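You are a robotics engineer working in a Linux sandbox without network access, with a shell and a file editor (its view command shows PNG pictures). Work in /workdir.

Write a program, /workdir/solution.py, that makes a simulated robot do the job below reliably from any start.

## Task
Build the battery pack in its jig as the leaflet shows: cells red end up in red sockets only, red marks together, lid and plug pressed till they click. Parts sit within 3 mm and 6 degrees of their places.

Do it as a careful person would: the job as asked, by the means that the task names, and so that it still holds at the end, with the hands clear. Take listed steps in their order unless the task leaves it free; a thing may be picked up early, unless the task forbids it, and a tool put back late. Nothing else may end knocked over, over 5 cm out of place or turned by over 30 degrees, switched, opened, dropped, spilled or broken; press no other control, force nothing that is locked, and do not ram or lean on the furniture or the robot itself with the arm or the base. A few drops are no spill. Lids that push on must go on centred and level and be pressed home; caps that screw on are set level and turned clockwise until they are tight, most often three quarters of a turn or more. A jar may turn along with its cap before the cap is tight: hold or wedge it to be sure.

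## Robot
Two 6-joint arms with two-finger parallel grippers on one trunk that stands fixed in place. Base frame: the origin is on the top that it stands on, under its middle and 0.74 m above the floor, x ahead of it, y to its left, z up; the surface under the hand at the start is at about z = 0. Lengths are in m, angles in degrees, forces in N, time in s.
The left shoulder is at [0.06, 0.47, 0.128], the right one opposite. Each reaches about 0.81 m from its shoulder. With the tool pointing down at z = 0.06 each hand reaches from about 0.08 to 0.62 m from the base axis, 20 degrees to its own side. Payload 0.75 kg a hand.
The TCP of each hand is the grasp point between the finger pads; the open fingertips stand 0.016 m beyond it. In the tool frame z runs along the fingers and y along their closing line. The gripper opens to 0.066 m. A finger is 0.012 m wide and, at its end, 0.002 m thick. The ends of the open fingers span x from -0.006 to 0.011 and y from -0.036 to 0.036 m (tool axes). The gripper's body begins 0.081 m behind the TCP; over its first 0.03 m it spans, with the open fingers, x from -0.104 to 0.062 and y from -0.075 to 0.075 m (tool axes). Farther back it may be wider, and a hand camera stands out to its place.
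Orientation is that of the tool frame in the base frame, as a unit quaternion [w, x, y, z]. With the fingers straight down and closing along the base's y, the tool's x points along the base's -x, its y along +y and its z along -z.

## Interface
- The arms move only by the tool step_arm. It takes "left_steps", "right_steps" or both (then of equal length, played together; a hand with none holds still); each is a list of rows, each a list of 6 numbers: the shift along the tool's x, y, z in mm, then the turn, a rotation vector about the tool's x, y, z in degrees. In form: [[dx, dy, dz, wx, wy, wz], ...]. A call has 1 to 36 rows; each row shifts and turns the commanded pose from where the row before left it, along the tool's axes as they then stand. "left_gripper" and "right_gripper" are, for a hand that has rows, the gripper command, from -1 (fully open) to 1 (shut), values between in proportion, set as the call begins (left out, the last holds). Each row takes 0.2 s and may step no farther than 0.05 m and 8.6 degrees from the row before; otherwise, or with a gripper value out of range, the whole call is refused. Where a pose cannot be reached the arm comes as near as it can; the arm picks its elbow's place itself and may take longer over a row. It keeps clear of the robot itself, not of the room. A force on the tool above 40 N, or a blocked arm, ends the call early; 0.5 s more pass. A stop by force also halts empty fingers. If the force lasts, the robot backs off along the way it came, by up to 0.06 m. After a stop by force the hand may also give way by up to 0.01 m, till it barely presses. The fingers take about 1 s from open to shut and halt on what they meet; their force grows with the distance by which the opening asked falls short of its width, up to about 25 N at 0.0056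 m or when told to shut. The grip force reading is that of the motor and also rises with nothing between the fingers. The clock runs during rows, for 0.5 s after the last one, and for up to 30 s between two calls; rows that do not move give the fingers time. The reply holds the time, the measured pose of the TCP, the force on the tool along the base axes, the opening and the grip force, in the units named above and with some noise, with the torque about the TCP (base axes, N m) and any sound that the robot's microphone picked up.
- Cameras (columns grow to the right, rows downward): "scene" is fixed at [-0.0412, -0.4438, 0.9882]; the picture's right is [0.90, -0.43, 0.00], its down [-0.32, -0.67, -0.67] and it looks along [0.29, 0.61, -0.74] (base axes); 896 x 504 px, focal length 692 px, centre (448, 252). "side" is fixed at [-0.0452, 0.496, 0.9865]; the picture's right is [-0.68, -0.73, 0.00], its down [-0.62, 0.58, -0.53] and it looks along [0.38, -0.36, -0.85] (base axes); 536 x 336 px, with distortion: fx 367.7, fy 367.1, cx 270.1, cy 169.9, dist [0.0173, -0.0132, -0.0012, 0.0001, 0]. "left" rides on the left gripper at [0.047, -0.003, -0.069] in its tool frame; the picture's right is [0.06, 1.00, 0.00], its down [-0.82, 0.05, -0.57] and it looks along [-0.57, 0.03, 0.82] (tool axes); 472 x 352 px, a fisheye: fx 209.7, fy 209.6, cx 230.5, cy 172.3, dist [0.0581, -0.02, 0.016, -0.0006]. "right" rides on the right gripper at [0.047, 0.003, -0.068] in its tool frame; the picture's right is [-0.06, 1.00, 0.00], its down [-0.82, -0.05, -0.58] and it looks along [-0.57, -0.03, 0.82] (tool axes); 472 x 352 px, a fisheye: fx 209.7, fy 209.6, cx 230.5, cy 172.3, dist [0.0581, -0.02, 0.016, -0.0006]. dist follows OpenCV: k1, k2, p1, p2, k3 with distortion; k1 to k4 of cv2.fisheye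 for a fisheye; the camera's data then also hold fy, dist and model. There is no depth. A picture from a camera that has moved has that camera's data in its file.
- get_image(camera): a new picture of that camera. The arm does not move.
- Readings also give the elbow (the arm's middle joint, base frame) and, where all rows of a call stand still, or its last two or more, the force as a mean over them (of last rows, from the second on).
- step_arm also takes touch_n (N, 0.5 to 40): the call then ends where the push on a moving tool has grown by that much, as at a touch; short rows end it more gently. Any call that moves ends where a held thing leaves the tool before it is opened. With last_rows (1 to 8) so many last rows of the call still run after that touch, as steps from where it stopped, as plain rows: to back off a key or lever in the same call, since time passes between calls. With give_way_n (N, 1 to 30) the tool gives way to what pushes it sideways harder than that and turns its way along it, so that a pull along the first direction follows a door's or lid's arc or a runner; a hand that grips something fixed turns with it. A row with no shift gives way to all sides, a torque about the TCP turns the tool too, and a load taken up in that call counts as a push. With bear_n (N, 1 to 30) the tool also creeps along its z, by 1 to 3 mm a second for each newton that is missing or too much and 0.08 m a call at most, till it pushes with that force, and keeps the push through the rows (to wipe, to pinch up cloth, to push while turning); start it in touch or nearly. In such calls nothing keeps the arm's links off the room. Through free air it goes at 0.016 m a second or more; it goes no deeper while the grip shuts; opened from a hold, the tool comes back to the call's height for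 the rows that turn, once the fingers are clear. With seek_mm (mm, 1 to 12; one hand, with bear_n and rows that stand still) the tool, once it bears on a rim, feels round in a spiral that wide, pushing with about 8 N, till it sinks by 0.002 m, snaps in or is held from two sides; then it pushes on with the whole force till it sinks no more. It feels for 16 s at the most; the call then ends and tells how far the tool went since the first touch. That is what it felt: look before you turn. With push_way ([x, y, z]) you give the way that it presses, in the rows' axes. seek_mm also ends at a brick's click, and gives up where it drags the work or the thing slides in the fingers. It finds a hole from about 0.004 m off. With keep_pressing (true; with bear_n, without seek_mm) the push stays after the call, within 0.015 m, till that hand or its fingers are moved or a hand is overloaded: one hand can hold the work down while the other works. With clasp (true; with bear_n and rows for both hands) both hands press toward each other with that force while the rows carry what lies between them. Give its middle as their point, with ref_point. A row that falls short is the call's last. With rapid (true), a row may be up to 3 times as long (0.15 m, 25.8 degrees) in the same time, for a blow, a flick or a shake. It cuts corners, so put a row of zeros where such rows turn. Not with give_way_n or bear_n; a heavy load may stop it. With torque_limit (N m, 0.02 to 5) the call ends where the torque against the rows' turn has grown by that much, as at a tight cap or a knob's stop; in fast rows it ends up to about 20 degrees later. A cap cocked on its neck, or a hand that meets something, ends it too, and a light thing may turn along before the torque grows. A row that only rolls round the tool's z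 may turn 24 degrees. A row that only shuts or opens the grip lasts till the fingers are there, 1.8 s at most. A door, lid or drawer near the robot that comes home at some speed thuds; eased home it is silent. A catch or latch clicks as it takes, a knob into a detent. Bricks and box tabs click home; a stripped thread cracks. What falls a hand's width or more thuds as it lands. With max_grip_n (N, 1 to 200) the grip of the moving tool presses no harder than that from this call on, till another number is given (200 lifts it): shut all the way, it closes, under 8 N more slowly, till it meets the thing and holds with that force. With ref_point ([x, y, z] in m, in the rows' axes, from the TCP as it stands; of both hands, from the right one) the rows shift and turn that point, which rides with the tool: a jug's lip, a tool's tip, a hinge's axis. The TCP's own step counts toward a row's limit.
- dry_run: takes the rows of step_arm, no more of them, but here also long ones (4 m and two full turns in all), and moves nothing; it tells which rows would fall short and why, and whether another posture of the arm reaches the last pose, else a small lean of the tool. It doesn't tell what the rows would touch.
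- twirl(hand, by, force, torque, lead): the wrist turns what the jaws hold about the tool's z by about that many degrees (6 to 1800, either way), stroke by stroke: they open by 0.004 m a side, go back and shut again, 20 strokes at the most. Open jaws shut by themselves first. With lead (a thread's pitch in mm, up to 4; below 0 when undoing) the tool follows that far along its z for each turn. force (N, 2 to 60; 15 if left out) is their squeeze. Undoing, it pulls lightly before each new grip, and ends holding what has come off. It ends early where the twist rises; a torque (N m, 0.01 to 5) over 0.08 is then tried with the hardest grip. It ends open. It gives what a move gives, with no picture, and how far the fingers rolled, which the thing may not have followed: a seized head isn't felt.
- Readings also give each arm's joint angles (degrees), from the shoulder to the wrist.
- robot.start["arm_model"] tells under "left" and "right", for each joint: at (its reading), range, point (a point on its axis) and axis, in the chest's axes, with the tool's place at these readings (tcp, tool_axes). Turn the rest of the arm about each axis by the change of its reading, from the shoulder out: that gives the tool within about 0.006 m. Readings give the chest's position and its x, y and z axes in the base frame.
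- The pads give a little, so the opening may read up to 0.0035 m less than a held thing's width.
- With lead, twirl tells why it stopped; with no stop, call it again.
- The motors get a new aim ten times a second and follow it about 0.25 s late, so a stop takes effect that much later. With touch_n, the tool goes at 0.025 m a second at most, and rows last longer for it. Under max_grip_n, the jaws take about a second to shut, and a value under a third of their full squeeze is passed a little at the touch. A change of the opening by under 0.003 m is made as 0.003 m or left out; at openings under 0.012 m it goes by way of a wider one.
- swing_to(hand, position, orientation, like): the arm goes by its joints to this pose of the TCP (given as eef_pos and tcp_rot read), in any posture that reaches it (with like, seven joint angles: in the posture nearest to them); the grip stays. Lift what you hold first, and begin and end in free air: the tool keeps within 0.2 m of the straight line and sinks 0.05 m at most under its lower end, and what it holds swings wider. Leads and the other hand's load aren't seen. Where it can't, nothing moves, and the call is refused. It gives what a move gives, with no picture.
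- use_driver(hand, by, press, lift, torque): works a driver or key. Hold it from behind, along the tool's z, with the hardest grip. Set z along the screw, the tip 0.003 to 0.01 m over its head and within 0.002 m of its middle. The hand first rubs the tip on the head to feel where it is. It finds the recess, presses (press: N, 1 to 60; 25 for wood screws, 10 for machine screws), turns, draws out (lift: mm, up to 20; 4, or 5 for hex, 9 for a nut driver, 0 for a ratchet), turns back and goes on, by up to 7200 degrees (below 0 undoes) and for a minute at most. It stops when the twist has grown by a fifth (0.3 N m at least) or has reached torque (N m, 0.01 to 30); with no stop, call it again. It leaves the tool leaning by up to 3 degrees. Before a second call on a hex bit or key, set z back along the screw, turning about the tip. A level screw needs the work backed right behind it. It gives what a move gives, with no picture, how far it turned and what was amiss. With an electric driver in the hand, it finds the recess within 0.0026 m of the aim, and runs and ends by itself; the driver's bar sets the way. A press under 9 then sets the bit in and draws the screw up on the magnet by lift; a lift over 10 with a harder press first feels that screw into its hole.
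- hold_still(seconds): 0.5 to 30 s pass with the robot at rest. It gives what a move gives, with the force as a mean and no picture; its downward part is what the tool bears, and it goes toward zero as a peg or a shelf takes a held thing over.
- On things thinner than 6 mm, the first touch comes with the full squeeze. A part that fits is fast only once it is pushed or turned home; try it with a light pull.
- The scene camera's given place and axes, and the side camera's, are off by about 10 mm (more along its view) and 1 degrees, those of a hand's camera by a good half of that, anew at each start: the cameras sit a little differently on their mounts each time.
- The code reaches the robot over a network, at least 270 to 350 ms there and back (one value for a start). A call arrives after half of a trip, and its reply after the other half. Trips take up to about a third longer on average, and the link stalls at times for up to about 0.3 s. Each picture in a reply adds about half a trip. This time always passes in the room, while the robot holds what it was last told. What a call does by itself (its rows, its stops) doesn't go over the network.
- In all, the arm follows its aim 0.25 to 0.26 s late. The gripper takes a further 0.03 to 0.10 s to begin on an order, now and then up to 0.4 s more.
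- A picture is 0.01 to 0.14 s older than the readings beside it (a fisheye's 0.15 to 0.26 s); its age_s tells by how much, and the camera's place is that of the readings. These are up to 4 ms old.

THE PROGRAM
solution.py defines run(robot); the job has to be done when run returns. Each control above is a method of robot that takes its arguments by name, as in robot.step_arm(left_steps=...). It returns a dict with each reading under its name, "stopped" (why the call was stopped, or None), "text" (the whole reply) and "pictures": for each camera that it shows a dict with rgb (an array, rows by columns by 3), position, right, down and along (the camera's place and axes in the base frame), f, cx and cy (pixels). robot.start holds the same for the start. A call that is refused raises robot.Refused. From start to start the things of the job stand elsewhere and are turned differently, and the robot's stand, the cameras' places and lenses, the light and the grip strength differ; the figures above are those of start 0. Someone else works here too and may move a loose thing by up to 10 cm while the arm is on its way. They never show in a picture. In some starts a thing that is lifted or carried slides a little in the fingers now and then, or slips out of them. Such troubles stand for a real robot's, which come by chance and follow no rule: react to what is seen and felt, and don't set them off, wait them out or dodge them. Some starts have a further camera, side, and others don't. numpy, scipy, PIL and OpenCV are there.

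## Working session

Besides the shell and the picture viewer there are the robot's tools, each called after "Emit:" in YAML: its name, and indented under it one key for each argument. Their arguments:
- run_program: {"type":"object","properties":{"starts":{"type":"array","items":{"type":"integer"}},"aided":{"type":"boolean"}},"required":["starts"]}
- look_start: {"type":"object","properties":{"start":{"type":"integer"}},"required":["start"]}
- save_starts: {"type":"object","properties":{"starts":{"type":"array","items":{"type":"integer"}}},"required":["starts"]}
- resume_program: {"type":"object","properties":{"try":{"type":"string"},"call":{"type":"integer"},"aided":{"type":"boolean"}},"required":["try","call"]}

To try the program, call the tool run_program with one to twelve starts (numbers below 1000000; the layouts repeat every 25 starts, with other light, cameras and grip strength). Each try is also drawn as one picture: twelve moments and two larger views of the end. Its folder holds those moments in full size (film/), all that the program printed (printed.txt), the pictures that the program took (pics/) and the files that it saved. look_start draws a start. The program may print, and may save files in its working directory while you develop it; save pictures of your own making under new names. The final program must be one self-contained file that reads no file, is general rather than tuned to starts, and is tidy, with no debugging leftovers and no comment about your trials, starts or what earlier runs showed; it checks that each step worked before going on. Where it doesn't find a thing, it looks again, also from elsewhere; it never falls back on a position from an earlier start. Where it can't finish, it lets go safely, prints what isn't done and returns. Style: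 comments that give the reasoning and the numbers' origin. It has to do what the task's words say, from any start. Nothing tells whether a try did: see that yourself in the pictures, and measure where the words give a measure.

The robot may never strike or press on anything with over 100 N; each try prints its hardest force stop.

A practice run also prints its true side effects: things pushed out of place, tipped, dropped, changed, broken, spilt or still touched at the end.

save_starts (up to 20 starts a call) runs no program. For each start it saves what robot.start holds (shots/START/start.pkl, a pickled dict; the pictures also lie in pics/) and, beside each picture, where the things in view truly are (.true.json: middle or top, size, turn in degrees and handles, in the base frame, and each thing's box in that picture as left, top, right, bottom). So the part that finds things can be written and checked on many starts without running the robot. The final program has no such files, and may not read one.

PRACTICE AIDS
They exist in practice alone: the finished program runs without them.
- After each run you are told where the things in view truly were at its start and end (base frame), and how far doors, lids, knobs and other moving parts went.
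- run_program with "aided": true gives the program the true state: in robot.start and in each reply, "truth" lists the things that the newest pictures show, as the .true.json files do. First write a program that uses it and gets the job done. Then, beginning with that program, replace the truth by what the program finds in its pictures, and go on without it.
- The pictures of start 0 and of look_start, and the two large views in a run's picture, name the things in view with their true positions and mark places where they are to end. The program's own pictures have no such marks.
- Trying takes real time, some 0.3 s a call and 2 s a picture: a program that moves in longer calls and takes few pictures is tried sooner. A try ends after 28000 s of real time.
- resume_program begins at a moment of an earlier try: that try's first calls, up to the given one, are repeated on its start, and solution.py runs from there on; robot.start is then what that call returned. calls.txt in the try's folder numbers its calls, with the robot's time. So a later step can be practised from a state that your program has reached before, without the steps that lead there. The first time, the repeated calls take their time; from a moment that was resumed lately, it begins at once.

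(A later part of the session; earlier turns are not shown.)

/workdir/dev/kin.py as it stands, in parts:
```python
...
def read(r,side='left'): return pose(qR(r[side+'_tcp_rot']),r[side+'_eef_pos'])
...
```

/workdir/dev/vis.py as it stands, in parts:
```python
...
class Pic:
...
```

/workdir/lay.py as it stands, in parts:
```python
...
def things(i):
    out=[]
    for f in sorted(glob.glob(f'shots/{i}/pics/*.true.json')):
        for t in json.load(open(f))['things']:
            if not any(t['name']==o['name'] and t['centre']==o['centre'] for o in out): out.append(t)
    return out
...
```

```bash
cd /workdir/dev; cat fing.py; cat jigs.py; cat fitdims.py; cat sheet.py; cat crop.py; cat ../lay.py
```

```text
from kin import *; from models import *; import pickle
from scipy.optimize import least_squares
from sheet import sheet
np.set_printoptions(precision=2,suppress=True,linewidth=190)
U=np.array([1e3]*3+[57.3]*3)
M0={0:[-4.37,3.05,-10.35,-0.01,0.16,0.6],2:[5.07,2.16,12.38,-0.06,1.76,-2.43],5:[1.61,-6.2,1.69,-0.42,-1.17,0.5],9:[-6.34,-1.41,-12.58,-0.44,0.56,-1.09],12:[-6.64,1.62,-7.83,-0.59,0.39,-0.33],14:[7.36,-3.24,11.14,-0.24,-1.49,2.75]}
S={st:[(Pic(l['pic']),l['read']['left_opening']) for l in pickle.load(open(f'runs/006_start{st}/log.pkl','rb')) if l['tag'].startswith('fing') and l['read']['left_opening']>.015] for st in M0}
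p=S[0][0][0]; C=MOUNT@exp6(M0[0]/U)
for uv,y in (((173,130),-33),((174,147),-33),((135,282),-33),((305.5,138),33),((301.5,154),33),((340,297),33)):
    d=C[:3,:3]@p.rays(np.array(uv)); print(uv,(C[:3,3]+d*(y*MM-C[1,3])/d[1])*1e3)
def edges(g,op):
    # g: A0(x,y at z=15) A1(x,y at z=-15)  tip z at x=+5,-5, tip y; B x at z=14, z=-35, By0,By1
    P=[];D=[];G=[]
    for s in (-1,1):
        m=np.array([1,s,1])*MM; o=np.array([0,s*op/2,0])
        for j,(a,b,n) in enumerate((((g[0],g[1],15),(g[2],g[3],-15),24),((5,g[6],g[4]),(-5,g[6],g[5]),6),((g[7],g[9],14),(g[8],g[10],-35),30))):
            e=line(np.array(a)*m+o,np.array(b)*m+o,n); P.append(e[0]); D.append(e[1]*-s); G+=[j]*n
    return np.vstack(P),np.vstack(D)*np.where(np.array(G)==0,-1,1)[:,None],np.array(G)
g=np.array([6,2,13,13,16,16,0,-6.,-15,0,0]); roll={st:np.zeros(6) for st in M0}
def cam(st,x): return pose(Rz(x[5]))@MOUNT@exp6(M0[st]/U)@exp6(np.r_[x[:5],0])
for reach in (14,10,6,4,3,2,2):
    obs=[]
    for st in M0:
        T=inv(cam(st,roll[st]))
        for p,op in S[st]:
            P,D,G=edges(g,op); uv=p.project(apply(T,P)); t=p.project(apply(T,P+D*MM))-uv; t/=np.hypot(*t.T)[:,None]; n=np.c_[-t[:,1],t[:,0]]
            off,w=find_edges(p,uv,-n,np.tile([60.,0,0],(len(P),1)),reach); obs.append((st,p,op,uv-off[:,None]*n,-n,w,G))
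    def res(z):
        out=[]
        for st,p,op,q,n,w,G in obs:
            i=list(M0).index(st); T=inv(cam(st,z[12+6*i:18+6*i]/U)); out.append((((p.project(apply(T,edges(z[:11],op)[0]))-q)*n).sum(1)+z[11]*0)*np.sqrt(w))
        return np.r_[np.concatenate(out),(z[12:].reshape(-1,6)/np.array([.3,.3,.5,.06,.06,3])).ravel()*3,z[:12]*1e-3]
    r=least_squares(res,np.r_[g,0,np.concatenate([roll[s]*U for s in M0])],loss='cauchy',f_scale=max(.5,reach/3),max_nfev=8); g=r.x[:11]
    for i,st in enumerate(M0): roll[st]=r.x[12+6*i:18+6*i]/U
    e=r.fun[:-48]; print(reach,g,np.median(abs(e[e!=0]))*1.48,np.mean(e!=0))
for st in M0: print(st,roll[st]*U)
ims=[]
for st,p,op,q,n,w,G in obs[::7]:
    P=edges(g,op)[0]; T=inv(cam(st,roll[st])); r=((p.project(apply(T,P))-q)*n).sum(1); print([round(np.median(r[k][w[k]>0]),2) for k in np.split(np.arange(120),[24,30,60,84,90])])
    ims.append(draw(p,[(T,dict(P=P,w=w,r=r))],2)[200:600,100:850])
sheet(ims[:4],2,'/tmp/s.png')
print('ESF')
for st0 in M0:
    S_=[];V=[]
    for st,p,op,q,n,w,G in obs:
        if st!=st0: continue
        T=inv(cam(st,roll[st])); uv=p.project(apply(T,edges(g,op)[0])); s=np.arange(-5,5.1,.5)
        pr=p.sample(uv[:,None]+s[None,:,None]*n[:,None])[...,1]
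        ok=(G!=1)&(pr[:,-1]>135)&(pr[:,0]<75)&(abs(pr[:,-1]-pr[:,-3])<6); V.append(pr[ok])
    m=np.vstack(V).mean(0); print(st0,np.round(m).astype(int))
    out=[]
    for gam in (1,1.5,2.2):
        v=m**gam; v=(v-v[0])/(v[-1]-v[0]); a,b,c=np.interp([.12,.5,.88],v,s); out.append((round(b-a,2),round(c-b,2),round(b,2)))
    print('    ',out)
from fitdims import *; import pickle,sys
from sheet import sheet
def findjig(p):
    g=np.stack(np.meshgrid(np.arange(400)*.001+.12,np.arange(300)*.001+.08),-1); P=np.dstack([g,np.full(g.shape[:2],.006)])
    im=p.sample(p.project(apply(inv(p.T),P))); m=((im[...,0]>im[...,2]+5)&(im[...,2]>120)).astype(np.float32)
    s=cv2.boxFilter(m,-1,(108,168)); y,x=np.unravel_index(s.argmax(),s.shape); return g[y,x]
out={}; ims=[]
for st in (0,2,5,9,12,14):
    L=pickle.load(open(f'runs/006_start{st}/log.pkl','rb')); sh=Shape(jig(JIG))
    p=Pic(L[1+3]['pic']); x,y=findjig(p); W=flat(x,y,0,-np.pi/2); V=[]
    for i,l in enumerate(L):
        if l['tag'].startswith('fing'): continue
        p=Pic(l['pic']); hide=darkmask(p); T,sc=shift_search(p,sh,inv(p.T)@W,40)
        T,f=track(p,sh,T,hide=hide,sig=(.02,.02,.02,.1,.1,.1),reaches=(14,10,8,5,3,2,2))
        if f['q']>.55: V.append([p,T,hide,(),i])
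    print(st,x,y,len(V))
    views=[v[:4] for v in V]
    d=fitdims(jig,JIG,['hy','t','px','py','w','rim','dx','dr'],views,rounds=5)
    out[st]=(V,L)
pickle.dump({st:[(v[4],v[1]) for v in V] for st,(V,L) in out.items()},open('/tmp/jig0.pkl','wb'))
from models import *
def fitdims(maker,d,free,views,rounds=3,mute=(),sig=(.01,.01,.01,.1,.1,.1),verbose=True):
    """views: list of [pic,T,hide,others]"""
    d=dict(d)
    for rnd in range(rounds):
        sh=Shape(maker(d),mute=mute); alts=[Shape(maker({**d,k:d[k]+.01}),n=sh.n,mute=mute) for k in free]
        A=np.eye(len(free)+1)*.05; b=np.zeros(len(free)+1); qs=[]; rs=[]
        for v in views:
            pic,T,hide,others=v
            T,f=track(pic,sh,T,others,hide=hide,reaches=(6,4,3,3) if rnd<rounds-2 else (3,2),sig=sig); v[1]=T
            if 'P' not in f: continue
            eye=inv(T)[:3,3]; uv=pic.project(apply(T,f['P']))
            off,w=find_edges(pic,uv,f['n'],outline_want(pic,sh,T,others,f),6 if rnd<rounds-2 else 2)
            c=2.5 if rnd<rounds-2 else .7
            w=w/(1+(off/c)**2)**2; J=jac(pic,T,f['P'],f['n'])
            K=np.stack([((pic.project(apply(T,a.points(eye)[f['k']]))-uv)*f['n']).sum(1)/.01 for a in alts]+[np.sign(f['want'][:,0])*0],1)
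            Q=np.linalg.solve(J.T@(J*w[:,None])+np.diag(1/np.array(sig)**2)*.1,(J*w[:,None]).T); K2=K-J@(Q@K); o2=off-J@(Q@off)
            A+=K2.T@(K2*w[:,None]); b+=K2.T@(w*o2); qs.append(f['q']); rs.append(np.sqrt((w*o2**2).sum()/w.sum()))
        x=np.linalg.solve(A,b); sd=np.sqrt(np.diag(np.linalg.inv(A)))
        for k,dx in zip(free,x): d[k]+=float(np.clip(dx,-2,2))
    if verbose: print({k:(round(d[k],2),round(s,2)) for k,s in zip(free,map(float,sd))},'q',np.round(np.mean(qs),2),'rms',np.round(np.mean(rs),2))
    return d
def outline_want(pic,sh,T,others,f): return f['want']
import sys,pickle,cv2,numpy as np
def sheet(ims,cols,out,labels=None):
    ims=[np.ascontiguousarray(i) for i in ims]
    if labels:
        for i,l in zip(ims,labels): cv2.putText(i,str(l),(4,16),0,0.55,(255,255,0),2)
    h=max(i.shape[0] for i in ims); w=max(i.shape[1] for i in ims)
    ims=[cv2.copyMakeBorder(i,0,h-i.shape[0],0,w-i.shape[1],0) for i in ims]
    while len(ims)%cols: ims.append(np.zeros_like(ims[0]))
    cv2.imwrite(out,np.vstack([np.hstack(ims[k:k+cols]) for k in range(0,len(ims),cols)])[:,:,::-1])
if __name__=='__main__':
    L=pickle.load(open(sys.argv[1]+'/log.pkl','rb'))
    idx=eval(sys.argv[2]); sc=float(sys.argv[3]) if len(sys.argv)>3 else 1; cols=int(sys.argv[4]) if len(sys.argv)>4 else 4
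    sheet([cv2.resize(L[i]['pic']['rgb'],None,fx=sc,fy=sc,interpolation=cv2.INTER_CUBIC) for i in idx],cols,'/tmp/s.png',[f"{i} {L[i]['tag']}" for i in idx])
import sys,pickle,cv2,numpy as np
from sheet import sheet
L=pickle.load(open(sys.argv[1]+'/log.pkl','rb'))
S=eval(sys.argv[2]); W=int(sys.argv[3]); cols=int(sys.argv[4]); gam=float(sys.argv[5]) if len(sys.argv)>5 else 1
out=[]
for i,x,y,w in S:
    im=L[i]['pic']['rgb']; im=cv2.copyMakeBorder(im,200,200,200,200,0)[200+y-w*3//8:200+y+w*3//8,200+x-w//2:200+x+w//2]
    im=(255*(im/255.)**gam).astype(np.uint8)
    out.append(cv2.resize(im,(W,W*3//4),interpolation=cv2.INTER_CUBIC))
sheet(out,cols,'/tmp/s.png',[s[0] for s in S])
import json,glob,pickle
import numpy as np
def things(i):
    out=[]
    for f in sorted(glob.glob(f'shots/{i}/pics/*.true.json')):
        for t in json.load(open(f))['things']:
            if not any(t['name']==o['name'] and t['centre']==o['centre'] for o in out): out.append(t)
    return out
if __name__=='__main__':
  for i in range(27):
    T=things(i)
    d=pickle.load(open(f'shots/{i}/start.pkl','rb'))
    print(i, np.round(d['pictures']['scene']['position'],2), d['pictures']['scene']['f'], d['chest position'], d['arm_model']['left']['point'][0])
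    for n in ['pack base','pack casing','contact lid','safety plug','cell stand']:
        print('   ',n[-6:],[(t['centre'],t['yaw'],t['tilt']) for t in T if t['name']==n],end='')
    print()
    print('    cells',[(t['centre'],t['tilt']) for t in T if t['name']=='pack cell'])
    print('    ',set(t['name'] for t in T)-{'pack base','pack casing','contact lid','safety plug','cell stand','pack cell'})
```

View /workdir/start0/pics/000_scene.png

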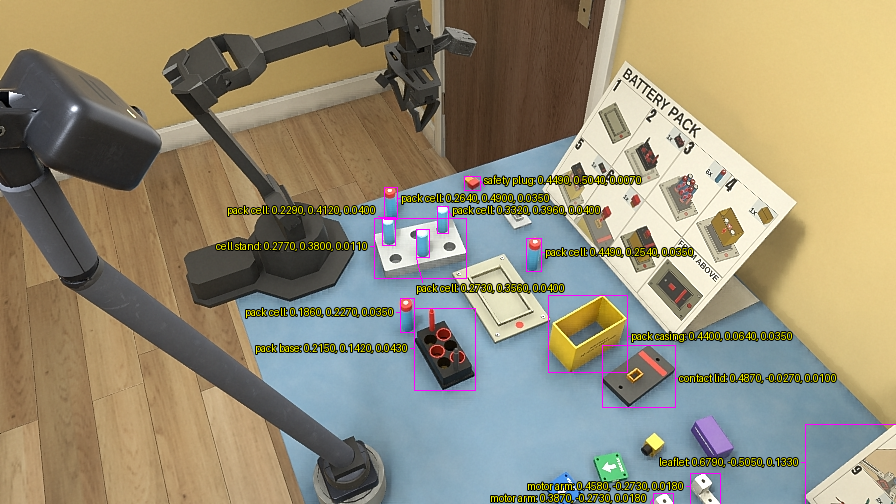

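```bash
cd /workdir/dev; python -c "
import pickle
L=pickle.load(open('runs/005_start0/log.pkl','rb'))
print([(i,l['tag']) for i,l in enumerate(L)])
"; cd ..; python -c "
from lay import *
for i in range(25):
    T=things(i)
    print(i,end=' ')
    for n in ['pack base','pack casing','contact lid','safety plug','cell stand','plug stand']:
        print(n.split()[-1][:4],[(*[int(round(1000*c)) for c in t['centre']],t['yaw']) for t in T if t['name']==n][:1],end='')
    print()
    print('    cells',[tuple(int(round(1000*c)) for c in t['centre']) for t in T if t['name']=='pack cell'])
"
```

```text
[(0, 'over'), (1, 'jig_0_0_0.15'), (2, 'jig_-90_0_0.13'), (3, 'jig_-90_0_0.06'), (4, 'jig_-90_-15_0.05'), (5, 'jig_-90_20_0.05'), (6, 'jig_-90_0_0.12'), (7, 'jig_0_0_0.12'), (8, 'jig_-45_0_0.12'), (9, 'jig_45_0_0.12'), (10, 'jig_90_0_0.12'), (11, 'jig_0_0_0.15'), (12, 'base_0_0_0.15'), (13, 'base_0_0_0.11'), (14, 'base_0_30_0.11'), (15, 'base_-45_0_0.11'), (16, 'base_-90_0_0.11'), (17, 'base_-90_30_0.11'), (18, 'base_-90_0_0.15'), (19, 'casing_-45_0_0.15'), (20, 'casing_-45_15_0.11'), (21, 'casing_0_15_0.11'), (22, 'casing_-90_10_0.11'), (23, 'casing_-45_0_0.15'), (24, 'stand_0_0_0.15'), (25, 'stand_0_0_0.11'), (26, 'stand_0_30_0.11'), (27, 'stand_-70_0_0.11'), (28, 'stand_0_0_0.15'), (29, 'plug_0_0_0.12'), (30, 'plug_0_0_0.04'), (31, 'plug_-60_0_0.035'), (32, 'plug_60_0_0.035'), (33, 'plug_100_0_0.035'), (34, 'plug_15_0_0.035'), (35, 'plug_0_0_0.08'), (36, 'pstand_0_0_0.08'), (37, 'pstand_0_0_0.04'), (38, 'pstand_-60_0_0.04'), (39, 'lid_-45_25_0.12'), (40, 'lid_-70_25_0.11'), (41, 'lid_-50_35_0.1')]
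0 base [(215, 142, 43, 91.0)]casi [(440, 64, 35, -172.0)]lid [(487, -27, 10, 11.0)]plug [(449, 504, 7, 15.0)]stan [(277, 380, 11, -99.0)]stan []
    cells [(186, 227, 35), (229, 412, 40), (264, 490, 35), (273, 356, 40), (449, 254, 35), (332, 396, 40)]
1 base [(287, 58, 43, 165.0)]casi [(153, 135, 35, 0.0)]lid [(399, -62, 10, 3.0)]plug [(471, 380, 10, -149.0)]stan [(306, 401, 11, -97.0)]stan [(439, 367, 7, -100.0)]
    cells [(221, 216, 35), (257, 431, 40), (308, 425, 40), (303, 377, 40), (423, 256, 35), (360, 419, 40)]
2 base [(256, 60, 43, 160.0)]casi [(485, -18, 35, 13.0)]lid [(370, 28, 10, -87.0)]plug [(496, 325, 7, 179.0)]stan [(350, 390, 11, -90.0)]stan []
    cells [(173, 225, 35), (298, 414, 40), (458, 461, 35), (350, 366, 40), (514, 250, 35), (402, 414, 40)]
3 base [(214, -5, 43, -43.0)]casi [(227, 179, 35, 86.0)]lid [(461, 18, 10, 132.0)]plug [(505, 478, 7, 74.0)]stan [(326, 390, 11, -92.0)]stan []
    cells [(199, 321, 35), (275, 416, 40), (327, 414, 40), (325, 366, 40), (511, 320, 35), (379, 412, 40)]
4 base [(206, 120, 43, 89.0)]casi [(500, -4, 35, 86.0)]lid [(384, -38, 10, 53.0)]plug [(492, 494, 7, 87.0)]stan [(344, 382, 11, -72.0)]stan [(485, 375, 7, -90.0)]
    cells [(171, 292, 35), (288, 388, 40), (337, 405, 40), (352, 359, 40), (476, 272, 35), (386, 421, 40)]
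5 base [(146, 98, 43, -53.0)]casi [(488, 90, 35, 30.0)]lid [(274, 27, 10, -73.0)]plug [(517, 427, 7, -140.0)]stan [(328, 370, 11, -83.0)]stan []
    cells [(258, 182, 35), (274, 387, 40), (255, 486, 35), (331, 346, 40), (455, 257, 35), (377, 400, 40)]
6 base [(217, 248, 43, 83.0)]casi [(478, -37, 35, 107.0)]lid [(264, 25, 10, -124.0)]plug [(474, 391, 12, -19.0)]stan [(322, 409, 11, -81.0)]stan []
    cells [(284, 300, 35), (267, 424, 40), (318, 432, 40), (325, 385, 40), (475, 223, 35), (369, 440, 40)]
7 base [(312, 74, 43, -178.0)]casi [(481, 124, 35, -118.0)]lid [(323, -39, 10, -112.0)]plug [(415, 299, 15, -23.0)]stan [(335, 401, 11, -88.0)]stan []
    cells [(251, 182, 35), (282, 423, 40), (339, 493, 35), (336, 377, 40), (494, 234, 35), (386, 427, 40)]
8 base [(186, 160, 43, 50.0)]casi [(494, 16, 35, -161.0)]lid [(366, 51, 10, -75.0)]plug [(510, 260, 7, -38.0)]stan []stan []
    cells [(286, 246, 35), (184, 379, 40), (358, 446, 35), (246, 345, 40), (457, 241, 35), (285, 404, 40)]
9 base [(455, 191, 43, 122.0)]casi [(131, 132, 35, 107.0)]lid [(433, -33, 10, -114.0)]plug [(423, 390, 13, -40.0)]stan [(262, 368, 11, -88.0)]stan [(437, 367, 7, -98.0)]
    cells [(212, 281, 35), (209, 390, 40), (188, 459, 35), (263, 344, 40), (472, 305, 35), (313, 394, 40)]
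10 base [(197, 128, 43, -103.0)]casi [(486, 23, 35, 73.0)]lid [(294, -39, 10, 109.0)]plug [(514, 184, 7, -38.0)]stan [(362, 374, 11, -96.0)]stan [(485, 375, 7, -90.0)]
    cells [(263, 262, 35), (313, 403, 40), (234, 394, 35), (360, 350, 40), (476, 267, 35), (416, 392, 40)]
11 base [(111, 176, 43, -62.0)]casi [(398, 201, 35, 51.0)]lid [(288, 28, 10, 100.0)]plug [(446, 310, 7, 169.0)]stan [(260, 373, 11, -91.0)]stan [(385, 375, 7, -90.0)]
    cells [(89, 268, 35), (208, 398, 40), (361, 468, 35), (259, 349, 40), (388, 290, 35), (312, 397, 40)]
12 base [(203, 35, 43, -70.0)]casi [(221, 172, 35, -68.0)]lid [(461, 20, 10, -52.0)]plug [(465, 382, 12, 150.0)]stan [(306, 381, 11, -76.0)]stan []
    cells [(157, 321, 35), (249, 392, 40), (441, 495, 35), (311, 357, 40), (464, 282, 35), (350, 416, 40)]
13 base [(247, 79, 43, -20.0)]casi [(441, -10, 35, -82.0)]lid [(244, -59, 10, -169.0)]plug [(472, 508, 7, -180.0)]stan [(319, 373, 11, -72.0)]stan []
    cells [(172, 278, 35), (262, 380, 40), (250, 504, 35), (327, 351, 40), (479, 180, 35), (361, 413, 40)]
14 base [(430, -62, 43, -13.0)]casi [(399, 123, 35, -146.0)]lid [(231, 32, 10, -74.0)]plug [(417, 499, 7, 1.0)]stan [(263, 414, 11, -86.0)]stan [(385, 375, 7, -90.0)]
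    cells [(123, 305, 35), (209, 435, 40), (261, 438, 40), (264, 390, 40), (382, 283, 35), (313, 442, 40)]
15 base [(199, 189, 43, 2.0)]casi [(482, -44, 35, -36.0)]lid [(327, 5, 10, -87.0)]plug [(523, 389, 11, 97.0)]stan [(350, 390, 11, -90.0)]stan [(493, 393, 7, -61.0)]
    cells [(226, 272, 35), (298, 414, 40), (388, 503, 35), (350, 366, 40), (499, 271, 35), (402, 414, 40)]
16 base [(170, 215, 43, 124.0)]casi [(508, 109, 35, -130.0)]lid [(381, 7, 10, 105.0)]plug [(531, 342, 7, -28.0)]stan [(296, 386, 11, -93.0)]stan []
    cells [(298, 82, 35), (245, 412, 40), (272, 489, 35), (295, 362, 40), (479, 202, 35), (349, 407, 40)]
17 base [(181, 173, 43, -29.0)]casi [(206, 3, 35, -100.0)]lid [(396, 18, 10, 61.0)]plug [(481, 288, 7, -116.0)]stan [(351, 377, 11, -97.0)]stan []
    cells [(185, 303, 35), (302, 407, 40), (329, 490, 35), (348, 353, 40), (499, 98, 35), (405, 395, 40)]
18 base [(178, -53, 43, -129.0)]casi [(500, 255, 35, -140.0)]lid [(438, 67, 10, -102.0)]plug [(550, 449, 7, -76.0)]stan []stan [(485, 375, 7, -90.0)]
    cells [(253, 217, 35), (196, 378, 40), (298, 466, 35), (258, 343, 40), (408, 331, 35), (297, 402, 40)]
19 base [(142, 39, 43, 100.0)]casi [(237, 99, 35, -98.0)]lid [(383, 13, 10, 77.0)]plug [(468, 432, 7, -109.0)]stan [(339, 398, 11, -80.0)]stan []
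    cells [(202, 299, 35), (283, 412, 40), (473, 504, 35), (343, 375, 40), (394, 384, 40), (386, 431, 40)]
20 base [(162, 141, 43, -88.0)]casi [(457, 252, 35, 157.0)]lid [(283, 15, 10, -80.0)]plug [(427, 439, 7, 24.0)]stan [(307, 373, 11, -92.0)]stan [(435, 375, 7, -90.0)]
    cells [(192, 294, 35), (256, 399, 40), (205, 486, 35), (306, 349, 40), (358, 347, 40), (360, 395, 40)]
21 base [(478, 80, 43, 162.0)]casi [(222, 257, 35, 128.0)]lid [(358, -1, 10, -83.0)]plug [(499, 481, 7, 101.0)]stan [(350, 390, 11, -90.0)]stan []
    cells [(206, 159, 35), (298, 414, 40), (215, 419, 35), (350, 366, 40), (443, 346, 35), (402, 414, 40)]
22 base [(200, 194, 43, 39.0)]casi [(488, 31, 35, 53.0)]lid [(237, 17, 10, -114.0)]plug [(460, 466, 7, 100.0)]stan [(261, 399, 11, -89.0)]stan []
    cells [(205, 281, 35), (209, 422, 40), (429, 346, 35), (262, 375, 40), (477, 141, 35), (313, 424, 40)]
23 base [(205, 159, 43, -62.0)]casi [(272, -13, 35, 114.0)]lid [(437, 40, 10, -110.0)]plug [(508, 307, 7, -145.0)]stan [(347, 387, 11, -90.0)]stan []
    cells [(208, 360, 35), (295, 411, 40), (227, 406, 35), (348, 363, 40), (439, 375, 35), (399, 411, 40)]
24 base [(142, 211, 43, 10.0)]casi [(474, 49, 35, 63.0)]lid [(270, 33, 10, -104.0)]plug [(472, 412, 11, 119.0)]stan [(287, 402, 11, -82.0)]stan []
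    cells [(243, 243, 35), (233, 419, 40), (284, 426, 40), (291, 378, 40), (496, 283, 35), (336, 433, 40)]
```

```bash
cd /workdir/dev; python sheet.py runs/005_start0 "[0,12,13,14,16,17,19,20,24,26,30,31,37,39,40,41]" 1 4
```

```text
(no output)
```

View /tmp/s.png

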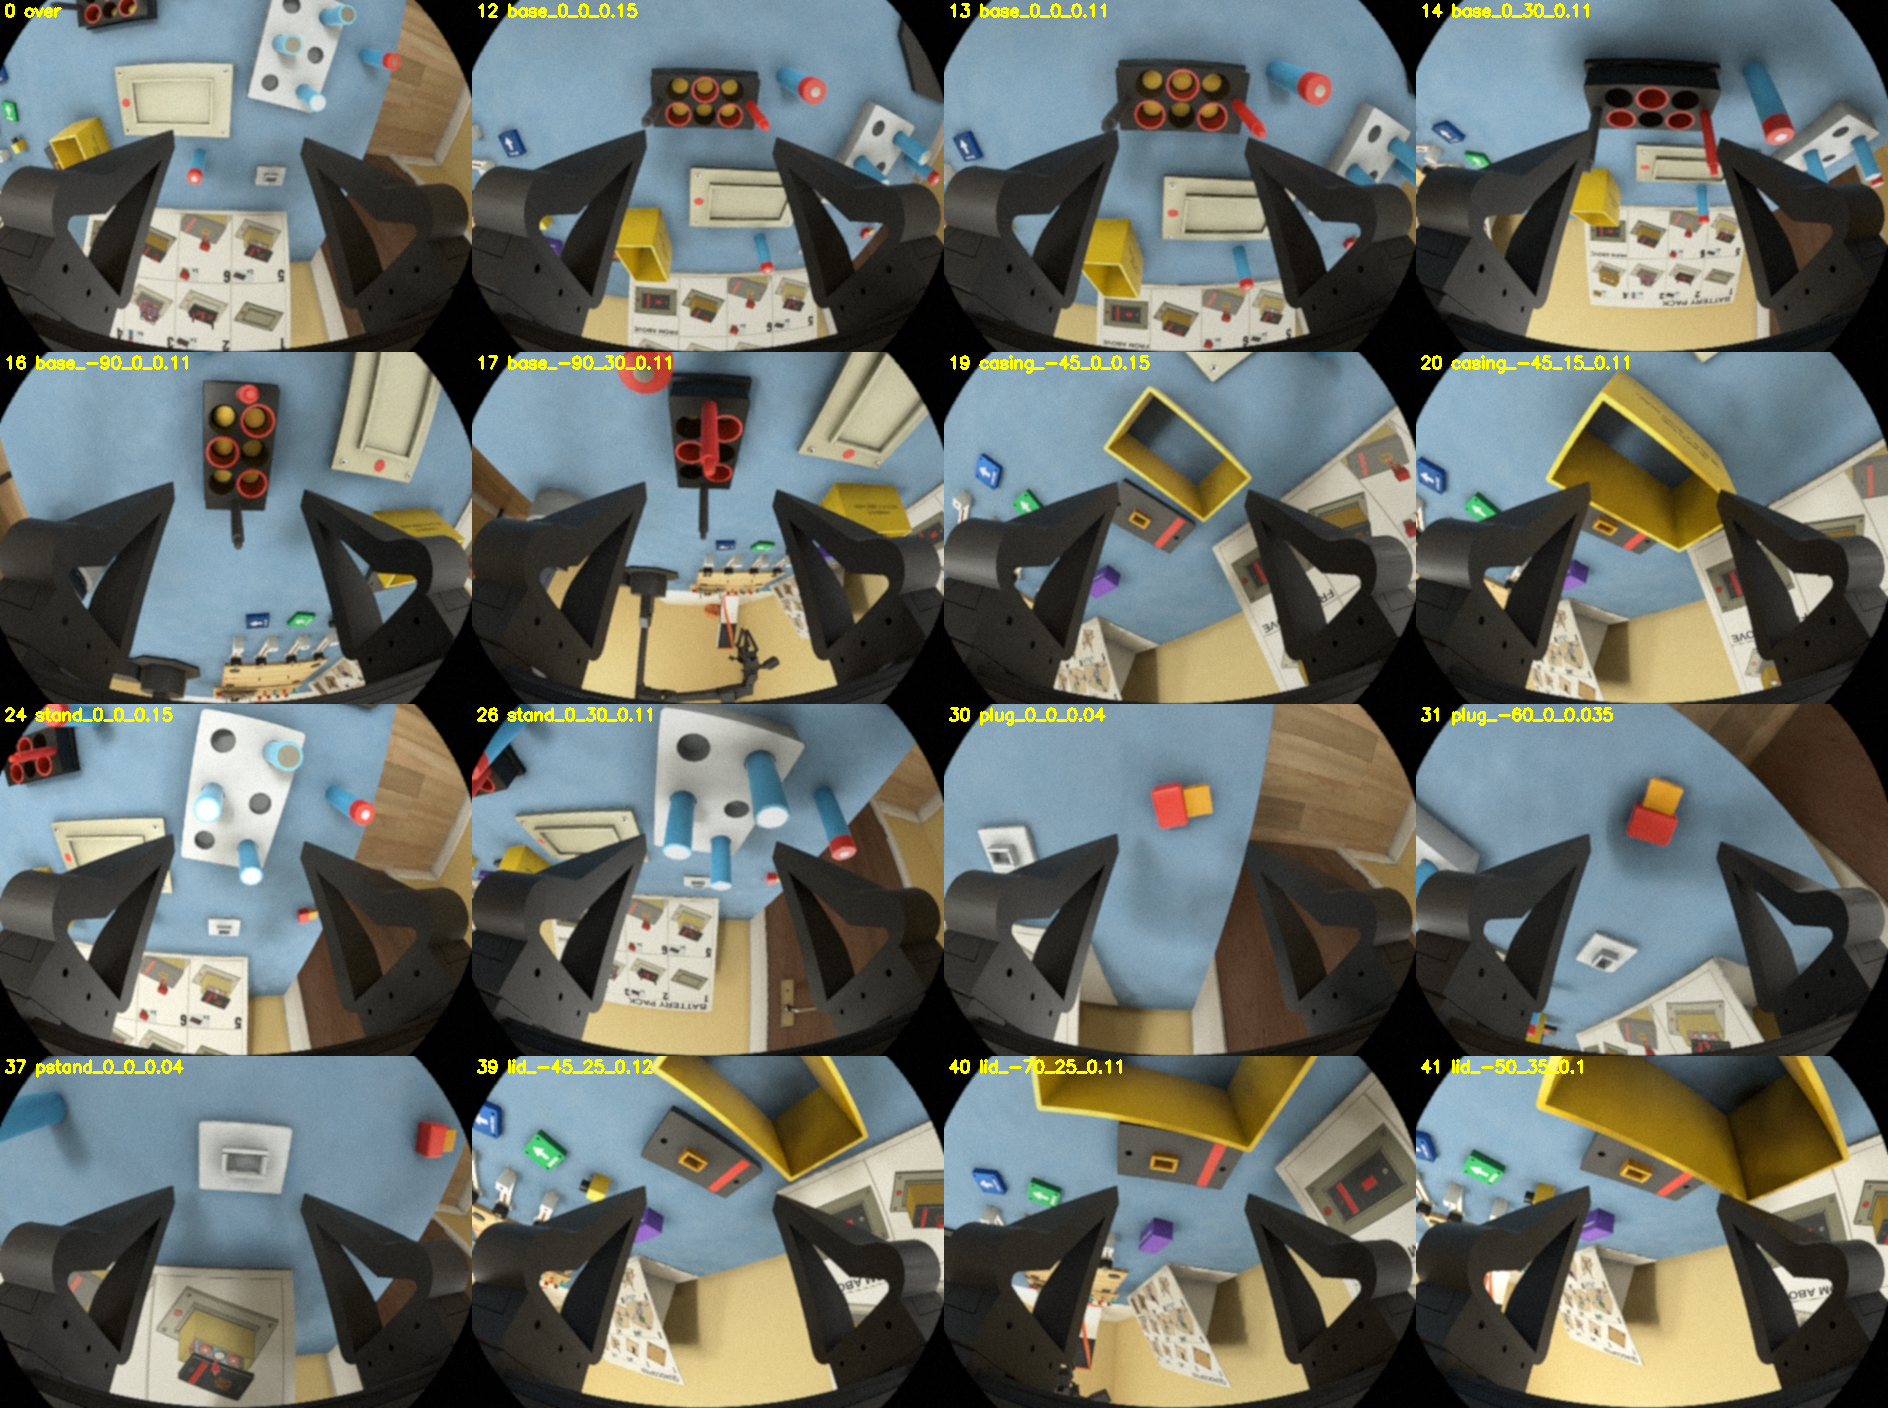

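```bash
mkdir -p /workdir/src && cd /workdir/src && cat > a_geom.py <<'EOF'
import cv2
import numpy as np
from scipy.optimize import least_squares
from scipy.spatial.transform import Rotation

MM, DEG = 1e-3, np.pi / 180
X, Y, Z = np.eye(3)


# ---------------------------------------------------------------- rigid motions (4 x 4 matrices)

def pose(R=None, p=(0, 0, 0)):
    T = np.eye(4)
    T[:3, 3] = p
    if R is not None:
        T[:3, :3] = R
    return T


def inv(T):
    return pose(T[:3, :3].T, -T[:3, :3].T @ T[:3, 3])


def rot(v):
    return cv2.Rodrigues(np.asarray(v, float))[0]


def exp6(x):
    return pose(rot(x[3:6]), x[:3])


def log6(T):
    return np.r_[T[:3, 3], Rotation.from_matrix(T[:3, :3]).as_rotvec()]


def apply(T, points):
    return points @ T[:3, :3].T + T[:3, 3]


def flat(x, y, z, yaw):
    return pose(rot(Z * yaw), (x, y, z))


def shifted(T, by):
    return pose(p=by) @ T


def heading(T):
    return np.arctan2(T[1, 0], T[0, 0])


def wrap(angle):
    return (angle + np.pi) % (2 * np.pi) - np.pi


def norm(v):
    return np.linalg.norm(v, axis=-1)


def hand(yaw, pitch=0.0, roll=0.0):
    """Tool axes with the fingers down and the camera looking toward the heading yaw.

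    A positive pitch swings the fingertips forward, so that the camera's side goes down.
    """
    return rot(Z * yaw) @ rot(-Y * pitch) @ rot(X * roll) @ np.diag([-1.0, 1.0, -1.0])


# ---------------------------------------------------------------- kinematics of the left arm

# Link lengths and joint ranges as robot.start["arm_model"] gives them.
SHOULDER = np.array([0.06, 0.47, 0.128])
UPPER_ARM = np.array([0.06, 0.0, 0.3])
FOREARM, HAND = 0.3, 0.1997
JOINT_MIN = np.array([-175, -104, 2, -175, -105, -175]) * DEG
JOINT_MAX = np.array([175, 70, 178, 175, 126, 175]) * DEG


def chain(q):
    """The tool's pose, and a point on and the direction of each joint's axis."""
    R1 = rot(Z * q[0])
    elbow = SHOULDER + R1 @ rot(Y * q[1]) @ UPPER_ARM
    R3 = R1 @ rot(Y * (q[1] + q[2]))
    wrist = elbow + FOREARM * R3[:, 2]
    R5 = R3 @ rot(Z * q[3]) @ rot(Y * q[4])
    tool = pose(R5 @ rot(Z * q[5]), wrist + HAND * R5[:, 2])
    points = np.array([SHOULDER, SHOULDER, elbow, wrist, wrist, wrist])
    return tool, points, np.array([Z, R1[:, 1], R1[:, 1], R3[:, 2], R5[:, 1], R5[:, 2]])


def fk(q):
    return chain(q)[0]


def bend(radius, height):
    """Shoulder and elbow angle that put the wrist at this place in the arm's plane, elbow up."""
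    upper, span = norm(UPPER_ARM), np.hypot(radius, height)
    cosine = (upper ** 2 + span ** 2 - FOREARM ** 2) / (2 * upper * span)
    lean = np.arctan2(radius, height) - np.arccos(np.clip(cosine, -1, 1))
    shoulder = lean - np.arctan2(UPPER_ARM[0], UPPER_ARM[2])
    forearm = np.arctan2(radius - upper * np.sin(lean), height - upper * np.cos(lean))
    return shoulder, forearm - shoulder


def wrist_of(T):
    return T[:3, 3] - HAND * T[:3, 2] - SHOULDER


def ik(T):
    w = wrist_of(T)
    waist = np.arctan2(w[1], w[0])
    shoulder, elbow = bend(np.hypot(w[0], w[1]), w[2])
    M = (rot(Z * waist) @ rot(Y * (shoulder + elbow))).T @ T[:3, :3]
    return np.array([waist, shoulder, elbow, np.arctan2(M[1, 2], M[0, 2]),
                     np.arccos(np.clip(M[2, 2], -1, 1)), np.arctan2(M[2, 1], -M[2, 0])])


def weight_torques(q):
    """Each joint's load in N m, with 0.9 kg guessed for upper arm, forearm and hand each."""
    tool, points, axes = chain(q)
    centres = [(1, (points[1] + points[2]) / 2), (2, 0.4 * points[2] + 0.6 * points[3]),
               (5, points[3] + 0.085 * tool[:3, 2] - 0.008 * tool[:3, 0])]
    torques = np.zeros(6)
    for last, centre in centres:
        lever = centre - points[:last + 1]
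        torques[:last + 1] += 8.8 * (axes[:last + 1, 1] * lever[:, 0] - axes[:last + 1, 0] * lever[:, 1])
    return torques
EOF
cat > b_arm.py <<'EOF'
# ---------------------------------------------------------------- moving the arm

def pose_in(reply, side):
    w, x, y, z = reply[side + "_tcp_rot"]
    return pose(Rotation.from_quat([x, y, z, w]).as_matrix(), reply[side + "_eef_pos"])


def rows_along(poses):
    steps = [log6(inv(a) @ b) for a, b in zip(poses, poses[1:])]
    return [[float(v) for v in np.r_[s[:3] / MM, s[3:] / DEG]] for s in steps]


def between(A, B, share):
    step = log6(inv(A) @ B)
    return A @ exp6(step * share)


def swept(a, b, share):
    """Joints part way from a to b, with the wrist's height and distance changing evenly."""
    q = a + (b - a) * share
    wa, wb = wrist_of(fk(a)), wrist_of(fk(b))
    radius = norm(wa[:2]) * (1 - share) + norm(wb[:2]) * share
    lean = q[1] + q[2] + q[4]
    q[1], q[2] = bend(radius, wa[2] * (1 - share) + wb[2] * share)
    q[4] = lean - q[1] - q[2]
    return q


# The hand camera's nominal place and axes in the tool frame, from the robot's description.
MOUNT = pose(Rotation.from_matrix([[0.0603, -0.817, -0.574], [0.998, 0.0493, 0.0348],
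                                   [0.0, -0.575, 0.818]]).as_matrix(), (0.0472, -0.0029, -0.0685))
FULL_OPENING = 0.066


class Arm:
    def __init__(self, robot):
        self.robot = robot
        self.offset, self.flex, self.mount = np.zeros(6), np.zeros(6), MOUNT
        self.band = np.array([0.19, 0.7, 0.42, 0.22, 0.24, 0.22]) * DEG
        self.sag = np.array([0, 0.1, 0.03, 0, 0, 0]) * DEG
        self.way = np.zeros(6)
        self.bias = np.zeros(6)
        self.take(robot.start)
        self.aim = self.q.copy()

    def take(self, reply):
        self.reply = reply
        self.q = ik(pose_in(reply, "left"))
        self.opening = reply["left_opening"]

    def true(self, q):
        return fk(q + self.offset + self.flex * weight_torques(q))

    @property
    def tool(self):
        return self.true(self.q)

    def joints(self, T):
        q = ik(T) - self.offset
        return q - self.flex * weight_torques(q)

    def lag(self, q, way):
        return self.band * way - self.sag * weight_torques(q)

    def play(self, aims, **options):
        rows = rows_along([fk(q) for q in [self.aim, *aims]])
        for k in range(0, len(rows), 36):
            self.take(self.robot.step_arm(left_steps=rows[k:k + 36], **options))
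            if self.reply["stopped"]:
                self.aim = self.q + self.lag(self.q, self.way)
                return False
        self.aim = aims[-1].copy()
        return True

    def follow(self, curve, step, **options):
        """Move the joints along curve(0..1), eased in and out, with friction fed forward."""
        probe = [fk(curve(s)) for s in np.linspace(0, 1, 7)]
        moves = np.array([log6(inv(a) @ b) for a, b in zip(probe, probe[1:])])
        need = 6 * max(norm(moves[:, :3]).max() / step, norm(moves[:, 3:]).max() / (7 * DEG))
        count = int(np.ceil(need + 0.3)) + (2 if need > 2 else 0)
        pace = np.minimum(1, np.minimum(np.arange(count) + 1, count - np.arange(count)) / 3)
        before, way, aims = self.q, self.way.copy(), []
        extreme = before.copy()
        for share in np.cumsum(pace) / pace.sum():
            q = curve(share)
            turned = np.abs(q - extreme) > 0.04 * DEG
            way[turned] = np.sign(q - extreme)[turned]
            extreme[turned] = q[turned]
            aims.append(q + self.lag(q, way) + self.bias)
        self.way = way
        done = self.play(aims + [aims[-1]], **options)
        self.bias = self.aim - self.q - self.lag(self.q, self.way)
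        return done

    def swing(self, T, step=0.04):
        a, b = self.q, self.joints(T)
        return self.follow(lambda share: swept(a, b, share), step)

    def line(self, T, step=0.02, **options):
        here = self.tool
        return self.follow(lambda share: self.joints(between(here, T, share)), step, **options)

    def snap(self):
        data = self.robot.get_image(camera="left")["pictures"]["left"]
        axes = np.array([data["right"], data["down"], data["along"]]).T
        self.q = ik(pose(Rotation.from_matrix(axes).as_matrix(), data["position"]) @ inv(MOUNT))
        return data


def park_right_arm(robot):
    here = pose_in(robot.start, "right")
    if here[1, 3] < -0.3:
        return
    high = pose(here[:3, :3], (here[0, 3], here[1, 3], max(here[2, 3], 0.24)))
    away = pose(here[:3, :3], (0.32, -0.42, high[2, 3]))
    path = [between(here, high, s) for s in np.linspace(0, 1, 6)]
    path += [between(high, away, s) for s in np.linspace(0, 1, 25)]
    robot.step_arm(right_steps=rows_along(path))
EOF
cd /workdir; python - <<'EOF'
import pickle,numpy as np
for i in (0,14,30):
    d=pickle.load(open(f'shots/{i}/start.pkl','rb'))
    print({k:d[k] for k in d if 'eef' in k or 'rot' in k or 'joint' in k})
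import glob
print(np.array([pickle.load(open(f,'rb'))['left_eef_pos'] for f in glob.glob('shots/*/start.pkl')]).min(0),np.array([pickle.load(open(f,'rb'))['left_eef_pos'] for f in glob.glob('shots/*/start.pkl')]).max(0))
L=pickle.load(open('runs/005_start0/log.pkl','rb'))
print({k:v for k,v in L[0]['pic'].items() if k!='rgb'}); print(L[0]['truth'][:3] if isinstance(L[0]['truth'],list) else L[0]['truth'])
import sys; sys.path.insert(0,'dev')
from kin import *
print(MOUNT)
# constancy of the nominal mount over starts
for i in (0,3,7,14,30):
    d=pickle.load(open(f'shots/{i}/start.pkl','rb')); print(np.round(log6(inv(MOUNT)@inv(read(d))@Pic(d['pictures']['left']).T)*np.r_[[1e3]*3,[57.3]*3],2))
EOF
```

```text
{'left_eef_pos': [0.3166, 0.4829, 0.2407], 'left_tcp_rot': [-0.006, 0.0, 1.0, 0.001], 'left_joint angles': [-2.8, -18.8, 0.0, 107.1, -0.1, 92.5, -2.8], 'right_eef_pos': [0.3952, -0.4707, 0.2033], 'right_tcp_rot': [-0.008, 0.0, 1.0, -0.002], 'right_joint angles': [-0.1, -3.8, 0.0, 99.2, -0.2, 85.5, -0.1]}
{'left_eef_pos': [0.3157, 0.3578, 0.3278], 'left_tcp_rot': [-0.005, 0.0, 1.0, 0.002], 'left_joint angles': [23.6, -11.9, 0.0, 83.7, 0.1, 108.8, 23.6], 'right_eef_pos': [0.289, 0.0086, 0.2104], 'right_tcp_rot': [-0.003, -0.003, 1.0, -0.006], 'right_joint angles': [64.4, 45.8, 0.0, 21.6, 0.1, 113.5, 64.1]}
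{'left_eef_pos': [0.3013, 0.3319, 0.2904], 'left_tcp_rot': [-0.004, 0.0, 1.0, 0.004], 'left_joint angles': [29.8, -13.9, 0.0, 93.0, -0.1, 101.6, 29.7], 'right_eef_pos': [0.2887, 0.0113, 0.2102], 'right_tcp_rot': [-0.003, -0.002, 1.0, -0.007], 'right_joint angles': [64.5, 49.1, 0.0, 15.0, 0.1, 116.7, 64.4]}
[0.2667 0.3023 0.2349] [0.3839 0.4851 0.3423]
{'position': array([0.2818, 0.2993, 0.2884]), 'right': array([-0.0581,  0.9982,  0.0122]), 'down': array([0.821 , 0.0408, 0.5694]), 'along': array([ 0.5679,  0.0431, -0.8219]), 'f': 209.7, 'cx': 230.5, 'cy': 172.3, 'fy': 209.6, 'dist': array([ 0.0581, -0.02  ,  0.016 , -0.0006]), 'model': 'fisheye', 'age_s': 0.184}
[{'name': 'pack base', 'centre': [0.215, 0.142, 0.043], 'size': [0.108, 0.059, 0.086], 'yaw': 91.0, 'tilt': 0, 'foot_top_z': [0.0, 0.086]}, {'name': 'pack cell', 'centre': [0.186, 0.227, 0.035], 'size': [0.021, 0.021, 0.07], 'yaw': -143.0, 'tilt': 0, 'foot_top_z': [0.0, 0.07]}, {'name': 'pack cell', 'centre': [0.229, 0.412, 0.04], 'size': [0.021, 0.021, 0.07], 'yaw': -99.0, 'tilt': 180, 'foot_top_z': [0.005, 0.075]}]
[[ 6.03187669e-02 -8.16682917e-01 -5.73925656e-01  4.72000000e-02]
 [ 9.98179163e-01  4.93127521e-02  3.47363004e-02 -2.90000000e-03]
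 [-6.66895029e-05 -5.74975882e-01  8.18170355e-01 -6.85000000e-02]
 [ 0.00000000e+00  0.00000000e+00  0.00000000e+00  1.00000000e+00]]
[-0.17  0.22 -0.03 -0.   -0.06  0.02]
[-0.3   0.19  0.07  0.15 -0.01  0.07]
[ 0.55  0.08  0.14 -0.08  0.11  0.11]
[ 0.59 -0.1  -0.12 -0.06 -0.09 -0.06]
[-0.06  0.35 -0.07  0.06 -0.05  0.03]
```

```bash
cd /workdir/dev; python - <<'EOF'
from kin import *; import pickle
np.set_printoptions(precision=3,suppress=True,linewidth=170)
for st in (0,2,9,14):
    L=pickle.load(open(f'runs/006_start{st}/log.pkl','rb'))
    A=[];B=[];C=[]
    for l in L:
        Tp=Pic(l['pic']).T@inv(MOUNT); Tr=read(l['read']); j=np.array(l['read']['left_joint angles'])
        qj=np.radians([-j[0],j[1],j[3],-j[4],j[5],-j[6]])
        A.append(log6(inv(Tp)@Tr)); B.append(log6(inv(Tp)@fk(qj))); C.append(ik(Tp)-qj)
    U=np.r_[[1e3]*3,[57.3]*3]
    print(st,'eef',np.mean(A,0)*U,np.std(A,0)*U); print('  joints',np.mean(B,0)*U,np.std(B,0)*U); print('  dq',np.mean(C,0)*57.3,np.std(C,0)*57.3)
    F=[l for l in L if l['tag'].startswith('fing')]
    print('  still eef',np.std([l['read']['left_eef_pos'] for l in F[:6]],0)*1e3,'cam',np.std([l['pic']['position'] for l in F[:6]],0)*1e3)
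EOF
```

```text
0 eef [ 0.249  0.157  0.008 -0.003  0.03  -0.027] [0.249 0.195 0.128 0.055 0.051 0.042]
  joints [ 0.063 -0.008  0.037 -0.001  0.068 -0.004] [0.234 0.306 0.277 0.048 0.044 0.038]
  dq [-0.046 -0.049  0.044  0.045 -0.054 -0.046] [0.046 0.041 0.052 0.039 0.037 0.049]
  still eef [0.149 0.254 0.125] cam [0.111 0.197 0.037]
2 eef [-0.097 -0.2    0.004  0.022 -0.02   0.018] [0.276 0.285 0.176 0.064 0.069 0.045]
  joints [-0.281 -0.376  0.063  0.037  0.032  0.064] [0.551 0.461 0.254 0.053 0.068 0.042]
  dq [-0.012 -0.153  0.19   0.05  -0.018 -0.082] [0.037 0.09  0.159 0.042 0.105 0.034]
  still eef [0.153 0.275 0.111] cam [0.157 0.31  0.138]
9 eef [-0.067 -0.189  0.062 -0.03  -0.016 -0.008] [0.274 0.308 0.167 0.05  0.051 0.051]
  joints [-0.198 -0.397  0.001 -0.029  0.036  0.055] [0.532 0.514 0.245 0.053 0.046 0.045]
  dq [ 0.025 -0.178  0.196 -0.022 -0.062 -0.03 ] [0.047 0.048 0.06  0.04  0.062 0.056]
  still eef [0.379 0.126 0.241] cam [0.275 0.254 0.191]
14 eef [ 0.064 -0.052  0.031 -0.019  0.055 -0.028] [0.173 0.211 0.183 0.084 0.062 0.046]
  joints [-0.043 -0.129 -0.047 -0.007  0.11   0.028] [0.425 0.469 0.292 0.079 0.065 0.048]
  dq [-0.018 -0.175  0.186  0.038 -0.12  -0.055] [0.042 0.044 0.05  0.065 0.051 0.055]
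  still eef [0.299 0.591 0.92 ] cam [0.198 0.398 0.702]
```

```bash
cd /workdir && cat > build.py <<'EOF'
import sys,glob
parts=[open(f).read().strip('\n') for f in sorted(glob.glob('/workdir/src/[a-z]_*.py'))]
if len(sys.argv)>1 and sys.argv[1]=='lib':
    open('/workdir/dev/lib.py','w').write('\n\n\n'.join(parts)+'\n'); sys.exit()
open('/workdir/dev/lib.py','w').write('\n\n\n'.join(parts)+'\n')
parts+=[open('/workdir/tails/'+f+'.py').read().strip('\n') for f in sys.argv[1:]]
open('/workdir/solution.py','w').write('\n\n\n'.join(parts)+'\n')
EOF
python - <<'EOF'
import re
s=open('/workdir/src/b_arm.py').read()
s=s[:s.index('def park_right_arm')]+'''def park_right_arm(robot):
    """The left arm does the whole job; the right one only has to be out of its way."""
    here = pose_in(robot.start, "right")
    if here[1, 3] > -0.3:
        away = pose(here[:3, :3], (0.32, -0.42, max(here[2, 3], 0.24)))
        robot.step_arm(right_steps=rows_along([between(here, away, s) for s in np.linspace(0, 1, 25)]))
'''
open('/workdir/src/b_arm.py','w').write(s)
EOF
mkdir -p tails; cat > tails/collect.py <<'EOF'
import pickle,time
def rayof(u,v):
    x=np.array([u-230.5,v-172.3])/209.7; r=norm(x); t=r/(1+.055*r*r)
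    return np.r_[x/r*np.sin(t),np.cos(t)]
def looking(P,R,dist,v=85):
    return pose(R,np.array(P)-R@(MOUNT[:3,3]+MOUNT[:3,:3]@rayof(230.5,v)*dist))
def okay(T):
    q=ik(T); return norm(wrist_of(T))<.59 and (q>JOINT_MIN+.1).all() and (q<JOINT_MAX-.1).all() and q[4]>.3
def run(robot):
    LOG=[];MOV=[]; arm=Arm(robot); park_right_arm(robot)
    def go(T,tag,line=False):
        if not okay(T): print('skip',tag); return
        ok=arm.line(T,.03) if line else arm.swing(T)
        if not ok: print('STOP',tag,arm.reply['stopped'])
        MOV.append((tag,arm.joints(T),arm.aim.copy(),arm.q.copy(),arm.way.copy(),arm.reply['time'],arm.reply['left_ft_force']))
        if tag:
            r=robot.get_image(camera='left'); LOG.append(dict(tag=tag,pic=r['pictures']['left'],truth=r.get('truth'),opening=arm.opening))
    for k,w in enumerate((-8,-40,-70)):
        ring=[(.23,-12),(.37,0),(.5,12)]
        for r,p in ring[::1-2*(k%2)]:
            go(pose(hand(w*DEG,p*DEG),SHOULDER*[1,1,0]+r*np.array([np.cos(w*DEG),np.sin(w*DEG),0])+.2*Z),'survey')
    d=LOG[4]['pic']; Tc=pose(np.array([d['right'],d['down'],d['along']]).T,d['position'])
    g=np.stack(np.meshgrid(np.arange(400)*.001+.12,np.arange(300)*.001+.08),-1); P=apply(inv(Tc),np.dstack([g,np.full(g.shape[:2],.006)]))
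    r=norm(P[...,:2]); t=np.arctan2(r,P[...,2]); uv=(P[...,:2]/r[...,None]*(t*(1+.055*t*t))[...,None]*209.7+[230.5,172.3]).astype(np.float32)
    im=cv2.remap(d['rgb'],uv,None,1).astype(float); m=((im[...,0]>im[...,2]+5)&(im[...,2]>120)).astype(np.float32)
    s=cv2.boxFilter(m,-1,(108,168)); y,x=np.unravel_index(s.argmax(),s.shape); J=np.r_[g[y,x],0]; print('jig',J)
    for yaw,p,ro in ((-90,0,0),(-135,10,0),(-45,-10,20),(0,20,0),(45,0,-15),(90,0,0)):
        go(looking(J,hand(yaw*DEG,p*DEG,ro*DEG),.235),'jig')
    tr={}
    for l in LOG:
        for t in l['truth'] or []:
            if t['name'] in ('pack base','pack casing','contact lid','safety plug','cell stand','plug stand'): tr[t['name']]=t
    def high(T): return pose(T[:3,:3],(T[0,3],T[1,3],max(T[2,3],.15)))
    for n,t in tr.items():
        c=np.array(t['centre']); az=np.arctan2(c[1]-.47,c[0]-.06); done=0
        d={'pack base':.19,'pack casing':.2,'cell stand':.2}.get(n,.185)
        for yaw,p,ro in ((-60,0,0),(30,10,0),(0,25,0),(0,-10,15),(-30,25,0),(10,35,0)):
            T=looking(c,hand(az+yaw*DEG,p*DEG,ro*DEG),d); T[2,3]=max(T[2,3],.14 if n in('pack base','pack casing','cell stand') else .125)
            if okay(T) and done<3 and norm(T[:2,3]-[.03,0])>.17: go(T,n); done+=1
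    pickle.dump(dict(log=LOG,mov=MOV,start=robot.start['truth']),open('log.pkl','wb'))
    print(len(LOG),arm.reply['time'])
EOF
python build.py collect
```

```text
(no output)
```

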